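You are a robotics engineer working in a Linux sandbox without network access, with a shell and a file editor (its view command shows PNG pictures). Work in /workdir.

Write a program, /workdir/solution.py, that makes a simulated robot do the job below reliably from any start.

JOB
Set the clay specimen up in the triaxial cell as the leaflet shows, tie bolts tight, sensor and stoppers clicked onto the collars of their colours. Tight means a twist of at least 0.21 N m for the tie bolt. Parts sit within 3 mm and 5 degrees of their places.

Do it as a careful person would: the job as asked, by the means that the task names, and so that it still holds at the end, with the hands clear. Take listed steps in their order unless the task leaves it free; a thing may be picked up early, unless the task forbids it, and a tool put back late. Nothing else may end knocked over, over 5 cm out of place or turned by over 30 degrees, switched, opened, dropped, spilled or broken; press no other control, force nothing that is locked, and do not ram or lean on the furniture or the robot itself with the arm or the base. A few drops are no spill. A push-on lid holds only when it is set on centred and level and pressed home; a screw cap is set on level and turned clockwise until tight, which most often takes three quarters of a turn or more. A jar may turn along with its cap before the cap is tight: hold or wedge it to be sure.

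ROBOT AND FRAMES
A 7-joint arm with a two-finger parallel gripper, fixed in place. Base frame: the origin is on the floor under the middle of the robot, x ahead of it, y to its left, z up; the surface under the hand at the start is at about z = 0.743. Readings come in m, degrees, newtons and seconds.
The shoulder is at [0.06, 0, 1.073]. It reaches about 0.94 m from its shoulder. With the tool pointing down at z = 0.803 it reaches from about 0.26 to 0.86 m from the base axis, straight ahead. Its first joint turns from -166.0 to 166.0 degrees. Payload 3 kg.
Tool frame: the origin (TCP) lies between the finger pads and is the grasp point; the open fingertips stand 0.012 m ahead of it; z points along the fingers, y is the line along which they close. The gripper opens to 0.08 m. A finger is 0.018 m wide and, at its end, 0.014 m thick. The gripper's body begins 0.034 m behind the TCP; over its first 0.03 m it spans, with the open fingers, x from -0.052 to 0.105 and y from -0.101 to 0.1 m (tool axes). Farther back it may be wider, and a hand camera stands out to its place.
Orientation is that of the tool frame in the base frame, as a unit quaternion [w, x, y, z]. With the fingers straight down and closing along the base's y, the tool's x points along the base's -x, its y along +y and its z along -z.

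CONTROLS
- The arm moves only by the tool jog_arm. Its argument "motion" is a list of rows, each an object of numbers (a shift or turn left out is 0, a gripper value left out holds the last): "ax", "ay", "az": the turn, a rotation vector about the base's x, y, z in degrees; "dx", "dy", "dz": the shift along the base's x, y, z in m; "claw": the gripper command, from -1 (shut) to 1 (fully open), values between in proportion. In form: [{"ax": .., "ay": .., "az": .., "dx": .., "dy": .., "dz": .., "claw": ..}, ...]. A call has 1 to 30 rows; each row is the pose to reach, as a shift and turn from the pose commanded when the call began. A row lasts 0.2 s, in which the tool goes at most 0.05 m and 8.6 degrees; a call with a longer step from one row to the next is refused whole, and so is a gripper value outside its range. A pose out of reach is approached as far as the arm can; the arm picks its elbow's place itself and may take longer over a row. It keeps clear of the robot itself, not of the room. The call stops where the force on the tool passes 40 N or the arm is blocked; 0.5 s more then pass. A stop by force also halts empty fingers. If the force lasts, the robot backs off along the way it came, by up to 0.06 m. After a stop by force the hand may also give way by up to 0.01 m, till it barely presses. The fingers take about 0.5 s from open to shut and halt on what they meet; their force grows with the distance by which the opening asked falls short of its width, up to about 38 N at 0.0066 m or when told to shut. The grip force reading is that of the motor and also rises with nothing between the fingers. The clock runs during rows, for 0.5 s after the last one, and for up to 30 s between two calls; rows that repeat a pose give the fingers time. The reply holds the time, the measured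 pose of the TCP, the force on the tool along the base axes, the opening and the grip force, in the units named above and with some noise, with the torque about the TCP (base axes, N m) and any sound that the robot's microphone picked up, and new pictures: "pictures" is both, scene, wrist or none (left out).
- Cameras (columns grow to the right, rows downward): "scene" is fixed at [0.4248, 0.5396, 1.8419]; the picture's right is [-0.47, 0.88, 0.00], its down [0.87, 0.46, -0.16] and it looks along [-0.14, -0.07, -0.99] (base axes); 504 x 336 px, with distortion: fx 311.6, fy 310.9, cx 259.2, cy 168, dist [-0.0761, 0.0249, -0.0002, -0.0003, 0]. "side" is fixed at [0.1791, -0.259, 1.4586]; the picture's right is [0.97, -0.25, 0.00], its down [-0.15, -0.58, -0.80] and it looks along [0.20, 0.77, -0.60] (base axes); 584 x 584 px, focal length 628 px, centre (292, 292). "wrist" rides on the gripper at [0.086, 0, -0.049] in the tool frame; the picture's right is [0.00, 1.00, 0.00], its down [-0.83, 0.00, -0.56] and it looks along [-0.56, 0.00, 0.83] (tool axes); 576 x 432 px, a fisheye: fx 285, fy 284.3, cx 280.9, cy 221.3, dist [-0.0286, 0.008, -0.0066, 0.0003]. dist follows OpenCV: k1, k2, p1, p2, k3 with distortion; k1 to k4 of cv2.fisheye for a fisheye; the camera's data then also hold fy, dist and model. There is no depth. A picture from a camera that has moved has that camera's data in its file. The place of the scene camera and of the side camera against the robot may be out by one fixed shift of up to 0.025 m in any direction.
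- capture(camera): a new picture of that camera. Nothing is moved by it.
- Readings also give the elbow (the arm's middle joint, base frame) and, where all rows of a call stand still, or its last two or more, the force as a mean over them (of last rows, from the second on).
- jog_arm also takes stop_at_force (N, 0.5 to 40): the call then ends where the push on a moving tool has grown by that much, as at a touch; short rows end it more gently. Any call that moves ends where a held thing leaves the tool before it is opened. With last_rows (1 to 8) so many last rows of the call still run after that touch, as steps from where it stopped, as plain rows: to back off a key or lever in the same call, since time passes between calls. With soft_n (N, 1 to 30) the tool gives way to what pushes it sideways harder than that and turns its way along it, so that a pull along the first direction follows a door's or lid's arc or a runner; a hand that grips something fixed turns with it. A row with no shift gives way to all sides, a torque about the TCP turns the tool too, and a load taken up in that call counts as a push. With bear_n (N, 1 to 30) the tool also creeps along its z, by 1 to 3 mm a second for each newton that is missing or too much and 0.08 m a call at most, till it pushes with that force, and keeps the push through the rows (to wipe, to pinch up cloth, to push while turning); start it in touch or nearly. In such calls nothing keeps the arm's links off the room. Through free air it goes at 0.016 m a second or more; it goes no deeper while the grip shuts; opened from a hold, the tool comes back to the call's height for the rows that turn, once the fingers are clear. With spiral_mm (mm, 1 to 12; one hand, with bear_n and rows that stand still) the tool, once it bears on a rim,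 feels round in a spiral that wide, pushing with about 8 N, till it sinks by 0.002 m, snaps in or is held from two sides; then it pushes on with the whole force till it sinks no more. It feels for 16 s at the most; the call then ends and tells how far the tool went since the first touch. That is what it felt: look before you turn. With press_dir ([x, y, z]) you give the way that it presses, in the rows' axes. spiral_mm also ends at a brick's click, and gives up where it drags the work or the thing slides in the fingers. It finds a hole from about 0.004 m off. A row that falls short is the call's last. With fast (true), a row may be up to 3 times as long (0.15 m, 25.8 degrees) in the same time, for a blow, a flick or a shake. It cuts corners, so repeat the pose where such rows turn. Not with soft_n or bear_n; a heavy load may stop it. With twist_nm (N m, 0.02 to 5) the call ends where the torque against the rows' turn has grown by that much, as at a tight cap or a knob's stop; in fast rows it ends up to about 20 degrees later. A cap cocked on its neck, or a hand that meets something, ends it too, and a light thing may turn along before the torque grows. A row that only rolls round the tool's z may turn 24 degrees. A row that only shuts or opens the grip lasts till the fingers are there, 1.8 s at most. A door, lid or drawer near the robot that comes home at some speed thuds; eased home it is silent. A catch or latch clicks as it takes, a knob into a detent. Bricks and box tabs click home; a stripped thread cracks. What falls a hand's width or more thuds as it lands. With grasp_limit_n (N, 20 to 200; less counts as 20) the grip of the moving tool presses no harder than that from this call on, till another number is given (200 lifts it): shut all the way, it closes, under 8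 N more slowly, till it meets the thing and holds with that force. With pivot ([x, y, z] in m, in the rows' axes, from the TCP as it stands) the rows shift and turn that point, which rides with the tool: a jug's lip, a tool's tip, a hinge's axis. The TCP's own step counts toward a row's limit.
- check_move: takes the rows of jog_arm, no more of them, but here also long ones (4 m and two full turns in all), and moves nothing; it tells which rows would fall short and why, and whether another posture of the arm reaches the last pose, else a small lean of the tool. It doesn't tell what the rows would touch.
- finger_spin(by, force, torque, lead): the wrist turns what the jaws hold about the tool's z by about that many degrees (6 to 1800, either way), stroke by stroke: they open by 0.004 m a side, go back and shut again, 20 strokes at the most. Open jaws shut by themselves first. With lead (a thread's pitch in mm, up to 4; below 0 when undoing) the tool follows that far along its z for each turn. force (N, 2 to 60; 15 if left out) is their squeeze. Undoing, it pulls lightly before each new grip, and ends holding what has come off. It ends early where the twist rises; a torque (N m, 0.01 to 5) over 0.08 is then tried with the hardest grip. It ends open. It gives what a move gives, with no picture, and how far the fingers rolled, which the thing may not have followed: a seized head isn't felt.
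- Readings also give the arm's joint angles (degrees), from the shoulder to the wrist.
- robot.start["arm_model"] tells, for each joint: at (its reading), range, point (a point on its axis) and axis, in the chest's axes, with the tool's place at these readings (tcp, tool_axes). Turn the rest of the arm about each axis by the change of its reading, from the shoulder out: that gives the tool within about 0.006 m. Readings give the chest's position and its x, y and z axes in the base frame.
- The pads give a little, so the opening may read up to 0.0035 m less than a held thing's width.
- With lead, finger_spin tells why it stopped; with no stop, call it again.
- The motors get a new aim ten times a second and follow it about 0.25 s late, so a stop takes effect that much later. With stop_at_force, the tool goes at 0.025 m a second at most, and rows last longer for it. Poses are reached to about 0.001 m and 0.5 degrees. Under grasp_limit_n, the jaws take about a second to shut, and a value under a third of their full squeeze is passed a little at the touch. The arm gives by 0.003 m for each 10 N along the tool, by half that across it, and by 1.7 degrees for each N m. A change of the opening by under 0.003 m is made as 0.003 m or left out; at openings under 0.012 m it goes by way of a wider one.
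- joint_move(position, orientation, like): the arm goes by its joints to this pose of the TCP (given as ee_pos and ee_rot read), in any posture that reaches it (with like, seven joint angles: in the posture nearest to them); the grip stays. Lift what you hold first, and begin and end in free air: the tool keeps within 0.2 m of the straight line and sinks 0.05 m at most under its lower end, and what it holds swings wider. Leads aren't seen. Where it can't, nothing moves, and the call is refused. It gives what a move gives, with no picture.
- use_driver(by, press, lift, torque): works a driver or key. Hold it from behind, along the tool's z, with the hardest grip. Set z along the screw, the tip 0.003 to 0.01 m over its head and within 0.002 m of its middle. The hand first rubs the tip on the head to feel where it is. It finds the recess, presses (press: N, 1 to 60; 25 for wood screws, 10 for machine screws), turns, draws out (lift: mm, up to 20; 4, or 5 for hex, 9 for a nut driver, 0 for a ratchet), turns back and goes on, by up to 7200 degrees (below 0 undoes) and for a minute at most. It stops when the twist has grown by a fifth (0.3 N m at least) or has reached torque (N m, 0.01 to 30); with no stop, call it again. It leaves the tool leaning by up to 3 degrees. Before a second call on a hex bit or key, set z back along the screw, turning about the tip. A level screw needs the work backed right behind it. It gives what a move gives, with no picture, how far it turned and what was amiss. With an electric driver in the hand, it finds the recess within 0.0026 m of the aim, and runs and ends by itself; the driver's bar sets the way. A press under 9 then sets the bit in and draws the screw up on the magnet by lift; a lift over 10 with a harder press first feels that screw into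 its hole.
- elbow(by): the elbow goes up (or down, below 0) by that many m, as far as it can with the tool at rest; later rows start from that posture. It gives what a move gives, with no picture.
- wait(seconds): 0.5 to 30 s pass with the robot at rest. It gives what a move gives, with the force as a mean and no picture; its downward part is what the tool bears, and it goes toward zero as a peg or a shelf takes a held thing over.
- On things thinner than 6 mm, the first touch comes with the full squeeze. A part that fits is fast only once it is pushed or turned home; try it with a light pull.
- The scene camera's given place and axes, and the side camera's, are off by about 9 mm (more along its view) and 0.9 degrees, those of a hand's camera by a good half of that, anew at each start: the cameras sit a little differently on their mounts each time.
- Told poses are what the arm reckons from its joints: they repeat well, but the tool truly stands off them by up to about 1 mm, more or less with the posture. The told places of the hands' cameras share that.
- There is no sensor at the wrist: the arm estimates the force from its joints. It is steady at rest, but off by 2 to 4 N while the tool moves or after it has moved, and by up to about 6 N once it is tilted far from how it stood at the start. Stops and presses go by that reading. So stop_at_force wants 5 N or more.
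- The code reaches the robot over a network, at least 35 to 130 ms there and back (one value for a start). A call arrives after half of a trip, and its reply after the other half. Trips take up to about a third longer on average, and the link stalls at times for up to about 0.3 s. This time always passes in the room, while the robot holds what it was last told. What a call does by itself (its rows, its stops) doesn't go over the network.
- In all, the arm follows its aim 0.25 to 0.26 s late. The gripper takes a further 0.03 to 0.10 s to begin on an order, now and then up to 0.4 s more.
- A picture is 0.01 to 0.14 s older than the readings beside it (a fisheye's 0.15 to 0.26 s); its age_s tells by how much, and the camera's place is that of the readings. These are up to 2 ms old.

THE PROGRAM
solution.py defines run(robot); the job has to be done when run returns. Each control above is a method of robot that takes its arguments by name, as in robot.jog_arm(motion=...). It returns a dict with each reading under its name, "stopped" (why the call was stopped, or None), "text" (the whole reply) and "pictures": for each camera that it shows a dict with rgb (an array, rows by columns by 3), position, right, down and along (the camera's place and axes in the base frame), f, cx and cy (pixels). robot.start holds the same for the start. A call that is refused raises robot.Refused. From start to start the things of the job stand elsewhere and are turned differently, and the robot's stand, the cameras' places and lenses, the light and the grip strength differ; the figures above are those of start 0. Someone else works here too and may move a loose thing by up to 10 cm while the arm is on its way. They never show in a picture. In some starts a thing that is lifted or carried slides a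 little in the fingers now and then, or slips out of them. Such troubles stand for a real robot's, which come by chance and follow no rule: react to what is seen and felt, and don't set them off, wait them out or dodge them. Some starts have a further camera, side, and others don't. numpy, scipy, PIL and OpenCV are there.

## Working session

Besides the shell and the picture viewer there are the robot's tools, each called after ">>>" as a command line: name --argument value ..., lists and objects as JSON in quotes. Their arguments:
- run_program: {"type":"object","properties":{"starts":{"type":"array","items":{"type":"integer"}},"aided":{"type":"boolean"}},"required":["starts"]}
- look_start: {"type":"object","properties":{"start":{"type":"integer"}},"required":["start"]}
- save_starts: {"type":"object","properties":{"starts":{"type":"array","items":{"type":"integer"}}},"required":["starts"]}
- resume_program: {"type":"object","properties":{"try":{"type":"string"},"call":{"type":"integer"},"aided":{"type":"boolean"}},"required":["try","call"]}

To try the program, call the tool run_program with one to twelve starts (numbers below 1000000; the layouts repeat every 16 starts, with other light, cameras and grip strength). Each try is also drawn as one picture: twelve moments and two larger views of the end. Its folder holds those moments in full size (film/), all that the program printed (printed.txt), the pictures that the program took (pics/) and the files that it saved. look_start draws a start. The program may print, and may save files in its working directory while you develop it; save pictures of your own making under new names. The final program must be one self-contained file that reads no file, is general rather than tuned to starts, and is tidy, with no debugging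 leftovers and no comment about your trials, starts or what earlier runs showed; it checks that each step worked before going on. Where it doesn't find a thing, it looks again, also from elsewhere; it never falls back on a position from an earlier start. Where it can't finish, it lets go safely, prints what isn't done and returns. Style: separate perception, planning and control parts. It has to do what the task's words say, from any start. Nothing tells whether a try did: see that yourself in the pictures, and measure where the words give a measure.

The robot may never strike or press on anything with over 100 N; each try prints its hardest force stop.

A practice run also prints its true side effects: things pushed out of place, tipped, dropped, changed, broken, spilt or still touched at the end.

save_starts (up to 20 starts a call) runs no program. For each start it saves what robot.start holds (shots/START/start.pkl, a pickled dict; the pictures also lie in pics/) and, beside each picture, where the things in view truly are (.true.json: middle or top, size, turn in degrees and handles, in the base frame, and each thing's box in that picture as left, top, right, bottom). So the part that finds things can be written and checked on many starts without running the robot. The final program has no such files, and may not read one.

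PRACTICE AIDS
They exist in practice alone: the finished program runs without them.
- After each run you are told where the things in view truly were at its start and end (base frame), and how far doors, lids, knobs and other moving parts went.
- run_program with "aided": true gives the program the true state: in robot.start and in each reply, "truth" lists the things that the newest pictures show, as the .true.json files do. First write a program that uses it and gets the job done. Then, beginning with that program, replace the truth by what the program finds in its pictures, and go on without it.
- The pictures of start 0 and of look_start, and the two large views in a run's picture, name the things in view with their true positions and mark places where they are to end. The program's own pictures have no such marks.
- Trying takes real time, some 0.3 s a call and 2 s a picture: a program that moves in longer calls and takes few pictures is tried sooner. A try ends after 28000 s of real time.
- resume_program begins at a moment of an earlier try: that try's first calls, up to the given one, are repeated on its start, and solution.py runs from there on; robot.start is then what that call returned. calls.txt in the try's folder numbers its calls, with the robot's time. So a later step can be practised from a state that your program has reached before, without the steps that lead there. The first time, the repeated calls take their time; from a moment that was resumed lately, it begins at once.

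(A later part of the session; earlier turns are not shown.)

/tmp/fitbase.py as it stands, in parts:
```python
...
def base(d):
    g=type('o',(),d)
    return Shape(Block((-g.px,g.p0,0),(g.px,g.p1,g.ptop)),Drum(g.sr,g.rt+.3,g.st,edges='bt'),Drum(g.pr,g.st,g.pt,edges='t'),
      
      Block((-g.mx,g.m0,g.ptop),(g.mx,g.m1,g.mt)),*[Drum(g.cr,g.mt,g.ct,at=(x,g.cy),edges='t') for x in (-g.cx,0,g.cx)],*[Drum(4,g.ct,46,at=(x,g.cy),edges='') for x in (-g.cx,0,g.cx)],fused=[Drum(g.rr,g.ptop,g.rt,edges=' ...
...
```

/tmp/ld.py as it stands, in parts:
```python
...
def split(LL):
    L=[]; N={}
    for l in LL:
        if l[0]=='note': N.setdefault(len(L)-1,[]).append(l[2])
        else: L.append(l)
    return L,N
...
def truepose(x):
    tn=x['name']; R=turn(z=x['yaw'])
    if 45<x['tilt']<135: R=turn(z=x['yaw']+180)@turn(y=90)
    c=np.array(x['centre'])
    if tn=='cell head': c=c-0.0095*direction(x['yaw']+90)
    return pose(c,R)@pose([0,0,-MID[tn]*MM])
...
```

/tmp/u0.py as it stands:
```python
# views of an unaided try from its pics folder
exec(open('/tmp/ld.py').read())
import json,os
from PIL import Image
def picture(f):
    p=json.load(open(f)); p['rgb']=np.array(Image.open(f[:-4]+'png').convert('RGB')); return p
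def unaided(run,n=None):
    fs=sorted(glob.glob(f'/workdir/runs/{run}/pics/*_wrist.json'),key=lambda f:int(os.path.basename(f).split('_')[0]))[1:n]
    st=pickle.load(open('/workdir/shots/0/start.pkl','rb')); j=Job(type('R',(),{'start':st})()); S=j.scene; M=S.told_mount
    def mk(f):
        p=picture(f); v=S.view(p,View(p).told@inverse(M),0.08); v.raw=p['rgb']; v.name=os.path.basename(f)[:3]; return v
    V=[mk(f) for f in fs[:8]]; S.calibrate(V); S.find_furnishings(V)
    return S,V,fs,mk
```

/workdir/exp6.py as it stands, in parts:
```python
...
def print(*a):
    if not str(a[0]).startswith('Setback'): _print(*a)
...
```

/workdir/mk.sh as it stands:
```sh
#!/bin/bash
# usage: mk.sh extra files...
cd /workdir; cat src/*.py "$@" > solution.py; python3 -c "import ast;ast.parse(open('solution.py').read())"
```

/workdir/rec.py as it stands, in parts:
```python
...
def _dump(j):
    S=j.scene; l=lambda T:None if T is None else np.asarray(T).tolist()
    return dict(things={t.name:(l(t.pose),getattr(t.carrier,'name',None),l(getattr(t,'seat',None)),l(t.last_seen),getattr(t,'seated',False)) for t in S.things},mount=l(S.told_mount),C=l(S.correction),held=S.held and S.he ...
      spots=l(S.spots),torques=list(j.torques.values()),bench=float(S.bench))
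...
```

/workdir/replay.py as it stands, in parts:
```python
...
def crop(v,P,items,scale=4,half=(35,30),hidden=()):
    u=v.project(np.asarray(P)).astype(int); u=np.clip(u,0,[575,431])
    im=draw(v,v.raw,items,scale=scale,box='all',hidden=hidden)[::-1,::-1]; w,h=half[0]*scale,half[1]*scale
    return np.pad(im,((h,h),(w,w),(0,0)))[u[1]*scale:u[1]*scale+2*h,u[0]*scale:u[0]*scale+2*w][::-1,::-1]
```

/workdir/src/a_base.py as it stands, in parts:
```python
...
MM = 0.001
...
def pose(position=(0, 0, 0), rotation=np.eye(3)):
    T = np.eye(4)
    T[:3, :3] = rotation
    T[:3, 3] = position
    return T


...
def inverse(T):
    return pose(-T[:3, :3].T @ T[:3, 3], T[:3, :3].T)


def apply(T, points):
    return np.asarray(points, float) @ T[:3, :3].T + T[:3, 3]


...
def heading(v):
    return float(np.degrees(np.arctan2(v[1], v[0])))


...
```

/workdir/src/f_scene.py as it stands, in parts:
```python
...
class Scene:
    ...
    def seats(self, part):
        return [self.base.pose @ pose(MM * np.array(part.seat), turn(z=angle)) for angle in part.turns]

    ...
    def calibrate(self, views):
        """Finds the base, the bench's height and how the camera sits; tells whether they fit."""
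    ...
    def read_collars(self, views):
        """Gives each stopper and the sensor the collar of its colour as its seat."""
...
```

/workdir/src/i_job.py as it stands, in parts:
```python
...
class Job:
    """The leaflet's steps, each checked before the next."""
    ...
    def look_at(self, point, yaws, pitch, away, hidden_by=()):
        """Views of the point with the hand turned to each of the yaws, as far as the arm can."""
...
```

```bash
cd /workdir; cat mkstate.py; cat > /tmp/w10.py <<'E'
exec(open('/tmp/u0.py').read())
S,V,fs,mk=unaided('036_start104'); F={int(os.path.basename(f).split('_')[0]):f for f in fs}
vs=[mk(F[n]) for n in F if 60<=n<=75]; S.calibrate(vs); S.read_collars(vs)
for p in S.parts[:9]: p.pose,p.carrier,p.seated,p.last_seen=S.seats(p)[0],S.base,True,S.seats(p)[0]
S.parts[9].pose=pose((.26,.467,S.bench))
for p,(x,y,yaw) in zip(S.parts[11:],[(.478,.238,-6),(.392,.294,-169),(.377,.418,95)]):
    p.pose=truepose(dict(name=p.name,centre=(x,y,S.bench+.011),yaw=yaw,tilt=90))
S.spots+=[np.array([x,y,S.bench]) for x,y in [(.156,.564),(.109,.62),(.233,.684),(.106,.83),(.26,.467),(.478,.238),(.392,.294),(.377,.418)]]
j=type('J',(),{'scene':S,'torques':{1:0,2:0,3:0}})
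open('/tmp/state104.py','w').write('STATE=%r\n'%_dump(j))
E
python3 /tmp/w10.py; cat > exp9.py <<'E'
def _run(robot):
    j=Job(robot); S=j.scene; B=S.base.pose
    for yaw in (90,30,0,-30,-90):
        v=j.look_at(apply(B,(0,0,.1)),[heading(B[:3,1])+yaw],-40,0.2)
        print(yaw,[(apply(inverse(B),x.eye)/MM).round() for x in v])
E
./mk.sh /tmp/state104.py rec.py exp9.py
```

```text
# mkstate.py RUNDIR call -> /tmp/state.py ; build with ./mk.sh /tmp/state.py rec.py
import sys
from notes import notes
ns=notes(sys.argv[1])[sys.argv[1]]
st=[n for c,t,n in ns if n[0]=='step' and c==int(sys.argv[2])][-1][3][0]
open('/tmp/state.py','w').write('STATE='+repr(st)+'\n')
```

>>> resume_program --try "036_start104" --call 382 --aided true

```text
start 104: the program ran to its end; ended at 776 s after 15 calls; force stops 0; side effects: none; picture: runs/043_start104/film.png
truly, at the start (base frame, m): porous disc middle [0.58, 0.483, 0.762], turned 43.0 degrees; clay specimen middle [0.156, 0.564, 0.775], turned -145.0 degrees; porous disc middle [0.631, 0.428, 0.762], turned 43.0 degrees; top platen middle [0.109, 0.62, 0.745], turned 157.0 degrees; cell wall middle [0.233, 0.684, 0.802], turned -78.0 degrees; cell head middle [0.106, 0.83, 0.758], turned 17.0 degrees; loading piston middle [0.26, 0.467, 0.781], turned 43.0 degrees; steel ball middle [0.678, 0.376, 0.769], turned 43.0 degrees; tie bolt middle [0.645, 0.509, 0.835], turned 43.0 degrees; tie bolt middle [0.686, 0.464, 0.835], turned 43.0 degrees; tie bolt middle [0.726, 0.42, 0.835], turned 42.0 degrees; blue stopper middle [0.478, 0.238, 0.748], turned -6.0 degrees; pressure sensor middle [0.392, 0.294, 0.748], turned -169.0 degrees; red stopper middle [0.377, 0.418, 0.748], turned 95.0 degrees
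truly, at the end (base frame, m): porous disc middle [0.374, 0.583, 0.785], turned -99.0 degrees; clay specimen middle [0.374, 0.583, 0.826], turned -123.0 degrees; top platen middle [0.377, 0.581, 0.878], turned 135.0 degrees; cell wall middle [0.373, 0.585, 0.833], turned -127.0 degrees; cell head middle [0.38, 0.59, 0.915], turned -50.0 degrees; loading piston middle [0.26, 0.467, 0.781], turned 43.0 degrees; steel ball middle [0.678, 0.376, 0.769], turned 42.0 degrees; tie bolt middle [0.421, 0.624, 0.851], turned -60.0 degrees; tie bolt middle [0.315, 0.606, 0.851], turned 53.0 degrees; tie bolt middle [0.383, 0.523, 0.851], turned 93.0 degrees; blue stopper middle [0.478, 0.238, 0.748], turned -6.0 degrees; pressure sensor middle [0.392, 0.294, 0.748], turned -169.0 degrees; red stopper middle [0.377, 0.418, 0.748], turned 95.0 degrees; cell base middle [0.356, 0.57, 0.76], turned -51.0 degrees; leaflet middle [0.447, 0.814, 0.869], turned -50.0 degrees; parts holder middle [0.658, 0.44, 0.759], turned -48.0 degrees
90 [array([-26.,   0., 338.])]
30 [array([ 29., -49., 334.])]
0 [array([ 19.,  19., 339.])]
-30 [array([ 19.,  19., 339.])]
-90 [array([ 27.,  -1., 339.])]
real 14 cpu 2
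```

```bash
cd /workdir; python3 - <<'E'
from PIL import Image
import glob
fs=sorted(glob.glob('runs/043_*/pics/*wrist.png'))[-5:]; print(fs)
W=Image.new('RGB',(3*400,864))
for i,f in enumerate(fs): W.paste(Image.open(f).convert('RGB').rotate(180).crop((88,0,488,432)),((i%3)*400,(i//3)*432))
W.save('tmp/a.png')
E
```

```text
['runs/043_start104/pics/437_wrist.png', 'runs/043_start104/pics/439_wrist.png', 'runs/043_start104/pics/441_wrist.png', 'runs/043_start104/pics/443_wrist.png', 'runs/043_start104/pics/446_wrist.png']
```

View /workdir/tmp/a.png

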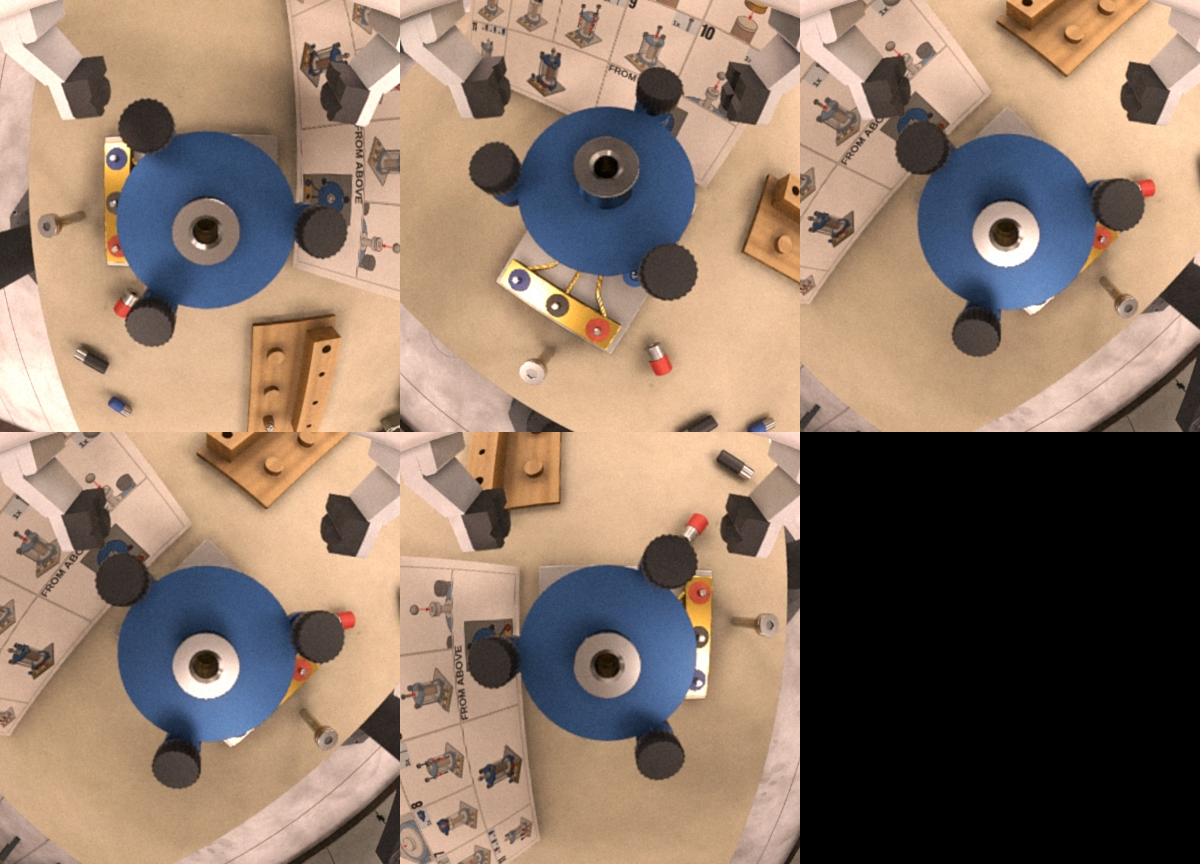

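```bash
cd /workdir && ls && wc -l src/* && cat final.sh mk.sh
```

```text
calls.py
ctl.py
drop.py
drops.py
dropsim.py
dv.py
e.sh
ed.py
exp1.py
exp2.py
exp3.py
exp4.py
exp5.py
exp6.py
exp7.py
exp8.py
exp9.py
final.sh
geo.py
inh.py
jolt.py
mk.sh
mkstate.py
notes.py
old
ov.py
pics
pics.py
plansim.py
r.sh
rec.py
rep.py
replay.py
runs
shots
slides.py
slips.py
solution.py
spins.py
src
start0
stats.py
tmp
trk.py
turns.py
   121 src/a_base.py
   205 src/b_solids.py
    75 src/c_parts.py
    67 src/c_things.py
   183 src/d_view.py
   265 src/e_fit.py
   471 src/f_scene.py
   538 src/g_plan.py
    90 src/h_arm.py
   445 src/i_job.py
  2460 total
#!/bin/bash
# builds the final solution.py: no recorder, no note lines
cd /workdir; cat src/*.py | grep -vE '^\s*note\(|^\s*before = self\.grip$' > solution.py; python3 -c "import ast;ast.parse(open('solution.py').read())"; python3 /tmp/lint.py; grep -n 'note(\|_dump\|truth\|open(' solution.py; wc -l solution.py
#!/bin/bash
# usage: mk.sh extra files...
cd /workdir; cat src/*.py "$@" > solution.py; python3 -c "import ast;ast.parse(open('solution.py').read())"
```

```bash
cd /workdir && cat src/i_job*
```

```text
# ======================================================================================
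# The job
# ======================================================================================

# Where the survey looks, in the cell base's frame: x, y, and the hand's yaw and pitch.
SURVEY = [(0, -0.03, 90, -22), (0, -0.05, 190, -3), (-0.2, -0.05, 160, -5), (-0.4, -0.03, 90, -15),
          (-0.2, -0.03, 90, -15), (0.2, -0.03, 90, -15), (0.4, -0.03, 90, -15), (0.15, -0.05, 20, -5)]
TIGHT_ENOUGH = 0.25  # N m
TORQUES = (0.1, TIGHT_ENOUGH, 0.38)  # the tie bolts are drawn up in rounds, so that the head stays level
TOUCH = 7  # N
FIRM_PUSH = 32  # N
MOST_TRIES = 8


class Job:
    """The leaflet's steps, each checked before the next."""

    def __init__(self, robot):
        self.arm = Arm(robot)
        self.scene = Scene(self.arm.tool, robot.start["pictures"]["wrist"])
        self.planner = Planner(robot.start, self.scene)
        self.torques = dict.fromkeys(self.scene.kinds["bolts"], 0.0)
        self.in_doubt = False  # whether something has happened that may have upset the cell

    # ---- moving

    def room(self, gap=None):
        return self.planner.room(gap or self.arm.gap, self.scene.held, self.scene.grip)

    def check(self, arrived=True):
        """Makes sure that the last move ran through, and that the load is still there."""
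        scene, part = self.scene, self.scene.held
        if part and not fills(part, scene.grip, self.arm.gap):
            scene.release(self.arm.tool @ scene.grip)
            scene.lose(part)
            raise Failure(f"the {part.name} slipped out of the fingers")
        if not arrived:
            raise Failure(f"the arm was stopped: {self.arm.stopped}")

    def back_off(self):
        """Takes the hand into free air."""
        start = self.arm.stance
        end = self.planner.way_out(start, self.room())
        if end is not start:
            self.check(self.arm.line(end.tool if end else raised(start.tool, 0.06), 0.06))

    def swing(self, joints):
        """Goes to a posture by the joints or, where the robot refuses that, feels its way along the same path."""
        start, tool_pose = self.arm.stance.joints, self.planner.arm.tool_pose
        try:
            return self.arm.swing(tool_pose(joints), joints)
        except Failure:
            path = np.linspace(start, joints, int(np.abs(joints - start).max() / 10) + 2)[1:]
            return all(self.arm.line(tool_pose(posture), stop_at_force=10) for posture in path)

    def travel(self, stance, gap=None):
        """Goes to the stance, or to where the straight way to it begins."""
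        self.back_off()
        if gap is not None and abs(gap - self.arm.gap) > 2 * MM:
            self.arm.set_gap(gap)
            self.back_off()
        room = self.room()
        end = self.planner.way_out(stance, room)
        if end is None:
            raise Failure("the hand has no way in")
        for joints in self.planner.route(self.arm.stance, end, room):
            self.check(self.swing(joints))

    # ---- looking

    def view(self):
        return self.scene.view(self.arm.picture(), self.arm.tool, self.arm.gap)

    def look(self):
        view = self.view()
        self.check()
        if self.scene.held:
            self.scene.measure_grip(view)
        return view

    def look_at(self, point, yaws, pitch, away, hidden_by=()):
        """Views of the point with the hand turned to each of the yaws, as far as the arm can."""
        gap, views = None if self.scene.held else WIDE_OPEN, []
        for yaw in yaws:
            stance = self.planner.viewpoint(point, yaw, pitch, away, self.room(gap), hidden_by)
            if stance:
                self.travel(stance, gap)
                views.append(self.look())
        return views

    def give_up_on(self, things):
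        """Backs off from things that are not where they were taken to be."""
        self.back_off()
        for thing in things:
            self.scene.lose(thing)
        raise Failure(f"the {things[0].name} had left its place")

    def watch(self, views):
        """Makes sure that nothing in view has been moved."""
        for view in views:
            gone = self.scene.missing(view)
            if gone:
                self.give_up_on(gone)

    def sight_base(self):
        """The base's rough pose from the fixed camera, with the arm turned aside if it is in the way."""
        found, joints = [], self.arm.stance.joints
        for swing in (0, -35, 35):
            if swing:
                aside = joints + swing * np.eye(7)[0]
                self.travel(Stance(self.planner.arm.tool_pose(aside), aside))
            found.append(find_base(View(self.arm.picture("scene")), self.scene.bench))
            if found[-1][0] > self.scene.base.sure:
                break
        return at_height(max(found, key=lambda result: result[0])[1], self.scene.bench)

    def survey(self):
        """Views of the whole bench, from which the large things on it are found."""
        scene, views = self.scene, []
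        base = scene.base.last_seen if scene.base.pose is None else scene.base.pose
        rough = self.sight_base() if base is None else base
        for x, y, yaw, pitch in SURVEY:
            views += self.look_at(apply(rough, (x, y, 0)), [heading(rough[:3, 0]) + yaw], pitch, 0.42)
        if views and base is None:
            scene.calibrate(views)
        if views and scene.base.pose is not None:
            scene.find_furnishings(views)
        if scene.lost and not (views and scene.lost[0] in scene.parts):
            raise Failure(f"the {scene.lost[0].name} was not found")
        return views

    def views_round(self, thing, views):
        """Close views of a lost thing's last place: some of the given ones, or new ones that are added to those."""
        point = np.r_[apply(thing.last_seen, thing.shape.middle)[:2], self.scene.bench + 0.02]
        others = [(shape, T) for shape, T in self.scene.known() if shape.gap_to(apply(inverse(T), [point])) > 0.01]
        near = [view for view in best_views(views, point, 4)
                if view.pixel_size(point) < 1.2 * MM and view.shows(point[None], others)]
        if len(near) < 3:
            near = self.look_at(point, self.planner.arm.bearing(point) + np.array([90, 30, -30, -90]), -5, 0.25, others)
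            views += near
        return near

    def look_closer(self, views, radius, need=1.0):
        """Looks for each lost thing round its last place, the large things first."""
        scene = self.scene
        for thing in scene.lost:
            if thing.last_seen is not None and (thing not in scene.parts or scene.lost[0] in scene.parts):
                near = self.views_round(thing, views)
                if near:
                    scene.search(thing, near, radius, need if thing in scene.parts else 1.0)

    def find_lost(self):
        """Looks for what is lost, near by at first and then everywhere; each find gets a second look."""
        scene, views = self.scene, []
        parts = [thing for thing in scene.lost if thing in scene.parts]
        self.look_closer(views, 0.2, CLEAR)
        for part in parts:
            if part.pose is not None and flat_distance(part.pose, part.last_seen) > 0.1:
                scene.lose(part)
                self.look_closer([], 0.04, CLEAR)
        if scene.lost:
            views += self.survey()
        for _ in range(2):
            scene.guess(views)
            self.look_closer(views, 0.02)
        if scene.lost:
            raise Failure(f"the {scene.lost[0].name} was not found")

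    def look_at_base(self, point, turns, away, hidden_by=()):
        views = self.look_at(point, heading(self.scene.base.pose[:3, 1]) + np.array(turns), 0, away, hidden_by)
        if not views:
            raise Failure("the camera gets no view of the cell")
        return views

    def study_base(self):
        """Measures the base from near by, and reads its collars."""
        point = apply(self.scene.base.pose, (0, -0.01, 0.03))
        views = self.look_at_base(point, (0, 100), 0.38) + self.look_at_base(point, (60, 0, -60), 0.2)
        self.watch(views)
        if not self.scene.calibrate(views):
            raise Failure("the cell base could not be measured")
        self.scene.read_collars(views)

    def inspect(self, part):
        """Looks from two sides whether a part sits on its seat."""
        views = self.look_at_base(held_point(part, part.pose), (-45, 45), 0.18)
        self.scene.follow_base(views, 0.5 * MM)
        self.scene.check_seat(part, views)
        return part.seated

    def check_cell(self):
        """Inspects the parts that rest loosely on the cell, from the top down to one that still sits right."""
        if self.scene.held:
            self.put_down()
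        for part in reversed(self.scene.before(self.scene.kinds["plugs"][0])):
            if part.seated and (part.shape is BOLT or self.inspect(part)):
                break
        self.in_doubt = False

    # ---- handling

    def reach_for(self, part, grasp, views):
        """Brings the open fingers round a part, measuring it on the way."""
        for reach in (6 * MM, 2 * MM):
            views = views + [self.look()]
            if not self.scene.confirm(part, views, views[-1:], reach):
                self.give_up_on([part])
            self.watch(views[-1:])
            self.check(self.arm.line(self.planner.grasp_pose(part, grasp), stop_at_force=10))

    def pick(self, part, stance, grasp, views):
        note("pick", part.name, None, grasp, stance.joints.round())
        grip = inverse(stance.tool) @ part.pose
        lift = self.scene.lift(part, part.carrier) * (part.pose[:3, 2] if part.carrier else UP)
        self.travel(stance, span(part, grip) + PLAY)
        self.reach_for(part, grasp, views)
        self.arm.shut(part.squeeze)
        note("gap", part.name, None, self.arm.gap, self.arm.reply["gripper_force"])
        if not fills(part, grip, self.arm.gap):
            self.arm.set_gap(span(part, grip) + PLAY)
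            self.give_up_on([part])
        self.scene.take(part, self.view(), self.arm.gap)
        self.check(self.arm.line(shifted(self.arm.tool, lift), 0.04))

    def fetch(self, due):
        """Takes the part that is due, or one that has to make room, after a look at all round it."""
        plan = self.planner.next_pick(due)
        if plan is None:
            self.scene.lose(due)
            raise Failure(f"the hand has no room at the {due.name}")
        part, stance, grasp = plan
        point, others = held_point(part, part.pose), self.scene.known(part)
        self.watch(self.look_at(point, [grasp.yaw], 0, 0.26, others))
        sides = (-90, 90) if part.shape in (BOLT, PISTON, BALL) else ()  # too slim for one view to tell their distance
        self.pick(part, stance, grasp, self.look_at(point, grasp.yaw + np.array(sides), 0, 0.14, others))

    def let_go(self, place, carrier=None):
        self.arm.set_gap(span(self.scene.held, self.scene.grip) + PLAY)
        self.scene.release(place, carrier)

    def aim(self, place):
        """The tool's pose that brings the held part to a place."""
        return place @ inverse(self.scene.grip)

    def hover(self, stance, place, rise):
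        """Brings the held part over its place; tells whether it still sits in the fingers as was planned."""
        planned = raised(stance.tool, rise)
        self.travel(Stance(planned, self.planner.arm.follow(planned, stance.joints)))
        for height in (rise + 3 * MM, rise - 3 * MM):
            self.watch([self.look()])
            goal = self.aim(raised(place, height))
            if flat_distance(goal, planned) > 9 * MM or angle_between(goal[:3, 2], planned[:3, 2]) > 5:
                note("slid", self.scene.held.name, None, flat_distance(goal, planned), angle_between(goal[:3, 2], planned[:3, 2]))
                return False
            self.check(self.arm.line(goal, 0.05))
        self.look()
        return True

    @contextlib.contextmanager
    def or_lift_out(self):
        """If what is done within fails, the hand goes back up to where it stands now."""
        height = self.arm.tool[2, 3] + 3 * MM
        try:
            yield
        except Failure:
            self.arm.line(at_height(self.arm.tool, height + self.arm.give), 0.04)
            raise

    def height_over(self, place):
        return self.arm.tool[2, 3] - self.aim(place)[2, 3]

    def touch_down(self, place):
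        """Brings the held part over a place, and down to it or till it touches."""
        arm, goal = self.arm, self.aim(place)
        arm.line(at_height(goal, arm.tool[2, 3]))
        if distance(goal, arm.tool) < 0.06 or arm.line(raised(goal, 15 * MM), 0.02, stop_at_force=TOUCH):
            arm.line(raised(goal, -MM), 0.008, stop_at_force=TOUCH)
        self.check()
        note("down", self.scene.held.name, None, ((arm.tool[:3, 3] - goal[:3, 3]) / MM).round(1), bool(arm.stopped), arm.reply["ft_force"])

    def feel_in(self, places, lip, lift=5 * MM, spiral=False):
        """Lowers the held part to one place after another till it sinks in; gives that place."""
        for place in places:
            self.touch_down(place)
            if self.height_over(place) > lip:
                self.look()  # it may only have slid down in the fingers
            if spiral and self.height_over(place) > lip:
                self.arm.spiral()
            if self.height_over(place) <= lip:
                return place
            self.check(self.arm.line(raised(self.arm.tool, lift), 0.04))
            self.look()
        raise Failure(f"the {self.scene.held.name} did not go down")

    def lower(self, place, lip, spiral=False):
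        self.feel_in([place] + [shifted(place, aside) for aside in sidesteps(self.arm.tool)], lip, spiral=spiral)

    def lower_bolt(self, place, lip):
        """Feels the held bolt's tip into the head's lug, and through that into the base's."""
        asides, knob = sidesteps(self.arm.tool), held_point(self.scene.held, place)
        swung = [turned_about(place, knob, aligning(UP, knob - place[:3, 3] - 2 * aside)) for aside in asides]
        entry = self.feel_in([raised(trial, LUG_TO_LUG) for trial in swung], 5 * MM)
        self.feel_in([shifted(entry, aside - LUG_TO_LUG * UP) for aside in asides], lip, LUG_TO_LUG)

    def press(self, place):
        """Pushes the held part on through a tight fit; each push makes up for the arm's give."""
        for _ in range(6):
            if (height := self.height_over(place)) > 0.4 * MM:
                self.arm.line(raised(self.arm.tool, -height - 0.5 * MM), 0.012, stop_at_force=FIRM_PUSH)
                note("press", self.scene.held.name, None, (self.height_over(place) / MM).round(1), self.arm.reply["ft_force"])

    def click(self):
        """Pushes the held plug onto its nipple till it is heard to snap on."""
        for _ in range(8):
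            if not self.arm.heard_click and self.arm.push < FIRM_PUSH:
                self.arm.line(raised(self.arm.tool, -3 * MM), 0.008, stop_at_force=FIRM_PUSH)
                note("click", self.scene.held.name, None, self.arm.tool[2, 3] / MM, self.arm.reply["ft_force"], self.arm.reply.get("heard"))
        if not self.arm.heard_click:
            raise Failure(f"the {self.scene.held.name} did not click on")
        self.arm.line(raised(self.arm.tool, self.arm.give))

    def put_down(self):
        """Puts the held part back in the holder, or on a free spot of the bench."""
        scene, part = self.scene, self.scene.held
        for _ in range(3):
            nesting = self.planner.nesting(part, scene.grip)
            plan, carrier = (nesting, scene.holder) if nesting else (self.planner.parking(part, scene.grip), None)
            note("park", part.name, None, plan and plan[1][:3, 3].round(3), plan and plan[0].joints.round())
            if plan and self.hover(*plan, scene.lift(part, carrier)):
                with self.or_lift_out():
                    self.lower(plan[1], 5 * MM)
                self.let_go(plan[1], carrier)
                if is_lying(part.pose):  # it may roll a little
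                    self.back_off()
                    scene.lose(part)
                return
        raise Failure(f"there is no place to put the {part.name} down")

    # ---- the steps

    def set_in(self, part):
        """Brings a part to its seat, or first to a place where it is better to take."""
        if self.scene.held is None:
            self.fetch(part)
        self.look()
        plan = self.scene.held is part and self.planner.seating(part, self.scene.grip)
        note("set", part.name, None, plan and plan[0].joints.round())
        if not plan:
            self.put_down()
        elif self.hover(*plan, part.rise * MM):
            self.seat(part, plan[1])

    def seat(self, part, place):
        with self.or_lift_out():
            if part.shape is BOLT:
                self.lower_bolt(place, part.lip * MM)
            elif part in self.scene.kinds["plugs"]:
                self.lower(place, part.lip * MM, spiral=True)
                self.click()
            else:
                self.lower(place, part.lip * MM)
            if part.shape is PISTON:
                self.press(place)
        self.let_go(place, self.scene.base)
        if not self.inspect(part):
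            raise Failure(f"the {part.name} does not sit right")
        self.in_doubt = part is self.scene.parts[-1]

    def tighten(self, bolt, torque):
        """Screws a tie bolt down till it takes the torque."""
        plan = self.planner.screwing(bolt)
        self.travel(plan, bolt.width * MM + PLAY)
        self.scene.gauge_bolt(bolt, self.look())
        drag = 0.0  # of a bolt that binds on its way down
        for _ in range(8):
            R = aligning(self.arm.tool[:3, 2], plan.tool[:3, 2]) @ self.arm.tool[:3, :3]
            goal = pose(held_point(bolt, bolt.pose) - bolt.depth * MM * R[:, 2], R)
            self.check(self.arm.line(goal, stop_at_force=10))
            taken = self.arm.screw(min(torque + drag, TORQUES[-1]), 60 if self.torques[bolt] else 20)
            self.arm.set_gap(bolt.width * MM + PLAY)
            note("spin", bolt.name, None, taken, torque)
            down = self.scene.gauge_bolt(bolt, self.look()) > THREAD - 1.8 * MM
            if down and (taken or self.torques[bolt] >= TIGHT_ENOUGH):
                self.torques[bolt] = torque
                return
            drag += 0.05 * taken
        raise Failure(f"the {bolt.name} did not come tight")

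    def steps_left(self):
        """What remains to be done, in order, as (words, action)."""
        steps = []
        if any(part.seat is None for part in self.scene.parts):
            steps.append(("find the parts", self.study_base))
        if self.in_doubt:
            steps.append(("check the cell", self.check_cell))
        for kind, parts in self.scene.kinds.items():
            steps += [(f"set the {part.name} in", functools.partial(self.set_in, part))
                      for part in parts if not part.seated]
            if kind == "bolts":
                steps += [(f"tighten {bolt.name} to {torque} N m", functools.partial(self.tighten, bolt, torque))
                          for torque in TORQUES for bolt in parts if self.torques[bolt] < torque]
        return steps

    def do(self):
        tries, setbacks = collections.Counter(), collections.Counter()
        while steps := self.steps_left():
            words, action = steps[0]
            if tries[words, len(steps)] == MOST_TRIES:
                raise Failure(f"{MOST_TRIES} tries to {words} failed")
            self.planner.variety = max(setbacks[words], tries[words, len(steps)] - 2)
            tries[words, len(steps)] += 1
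            note("step", words, None, _dump(self))
            try:
                self.find_lost()
                action()
            except Failure as failure:
                setbacks[words] += 1
                self.in_doubt = True
                print(f"Setback while trying to {words}: {failure}.")
                note("setback", words, None, str(failure))

    def empty_hand(self):
        """Puts down what is still held: on a free spot if one is known, or else by touch where it is."""
        if self.scene.held and not self.scene.lost:
            with contextlib.suppress(Failure):
                self.put_down()
        if self.scene.held:
            self.arm.line(at_height(self.arm.tool, self.scene.bench), 0.02, stop_at_force=TOUCH)
            self.let_go(self.arm.tool @ self.scene.grip)

    def stand_clear(self):
        self.back_off()
        if self.scene.base.pose is not None:
            self.look_at_base(self.scene.base.pose[:3, 3], [0], 0.5)


def run(robot):
    job = Job(robot)
    for stage in (job.do, job.empty_hand, job.stand_clear):
        try:
            stage()
        except Exception as error:  # whatever has gone wrong, the hand must still let go and stand clear
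            print(f"Gave up: {error}.")
    left = [words for words, _ in job.steps_left()]
    print(f"Not done: {'; '.join(left)}." if left else "The cell is set up.")
```

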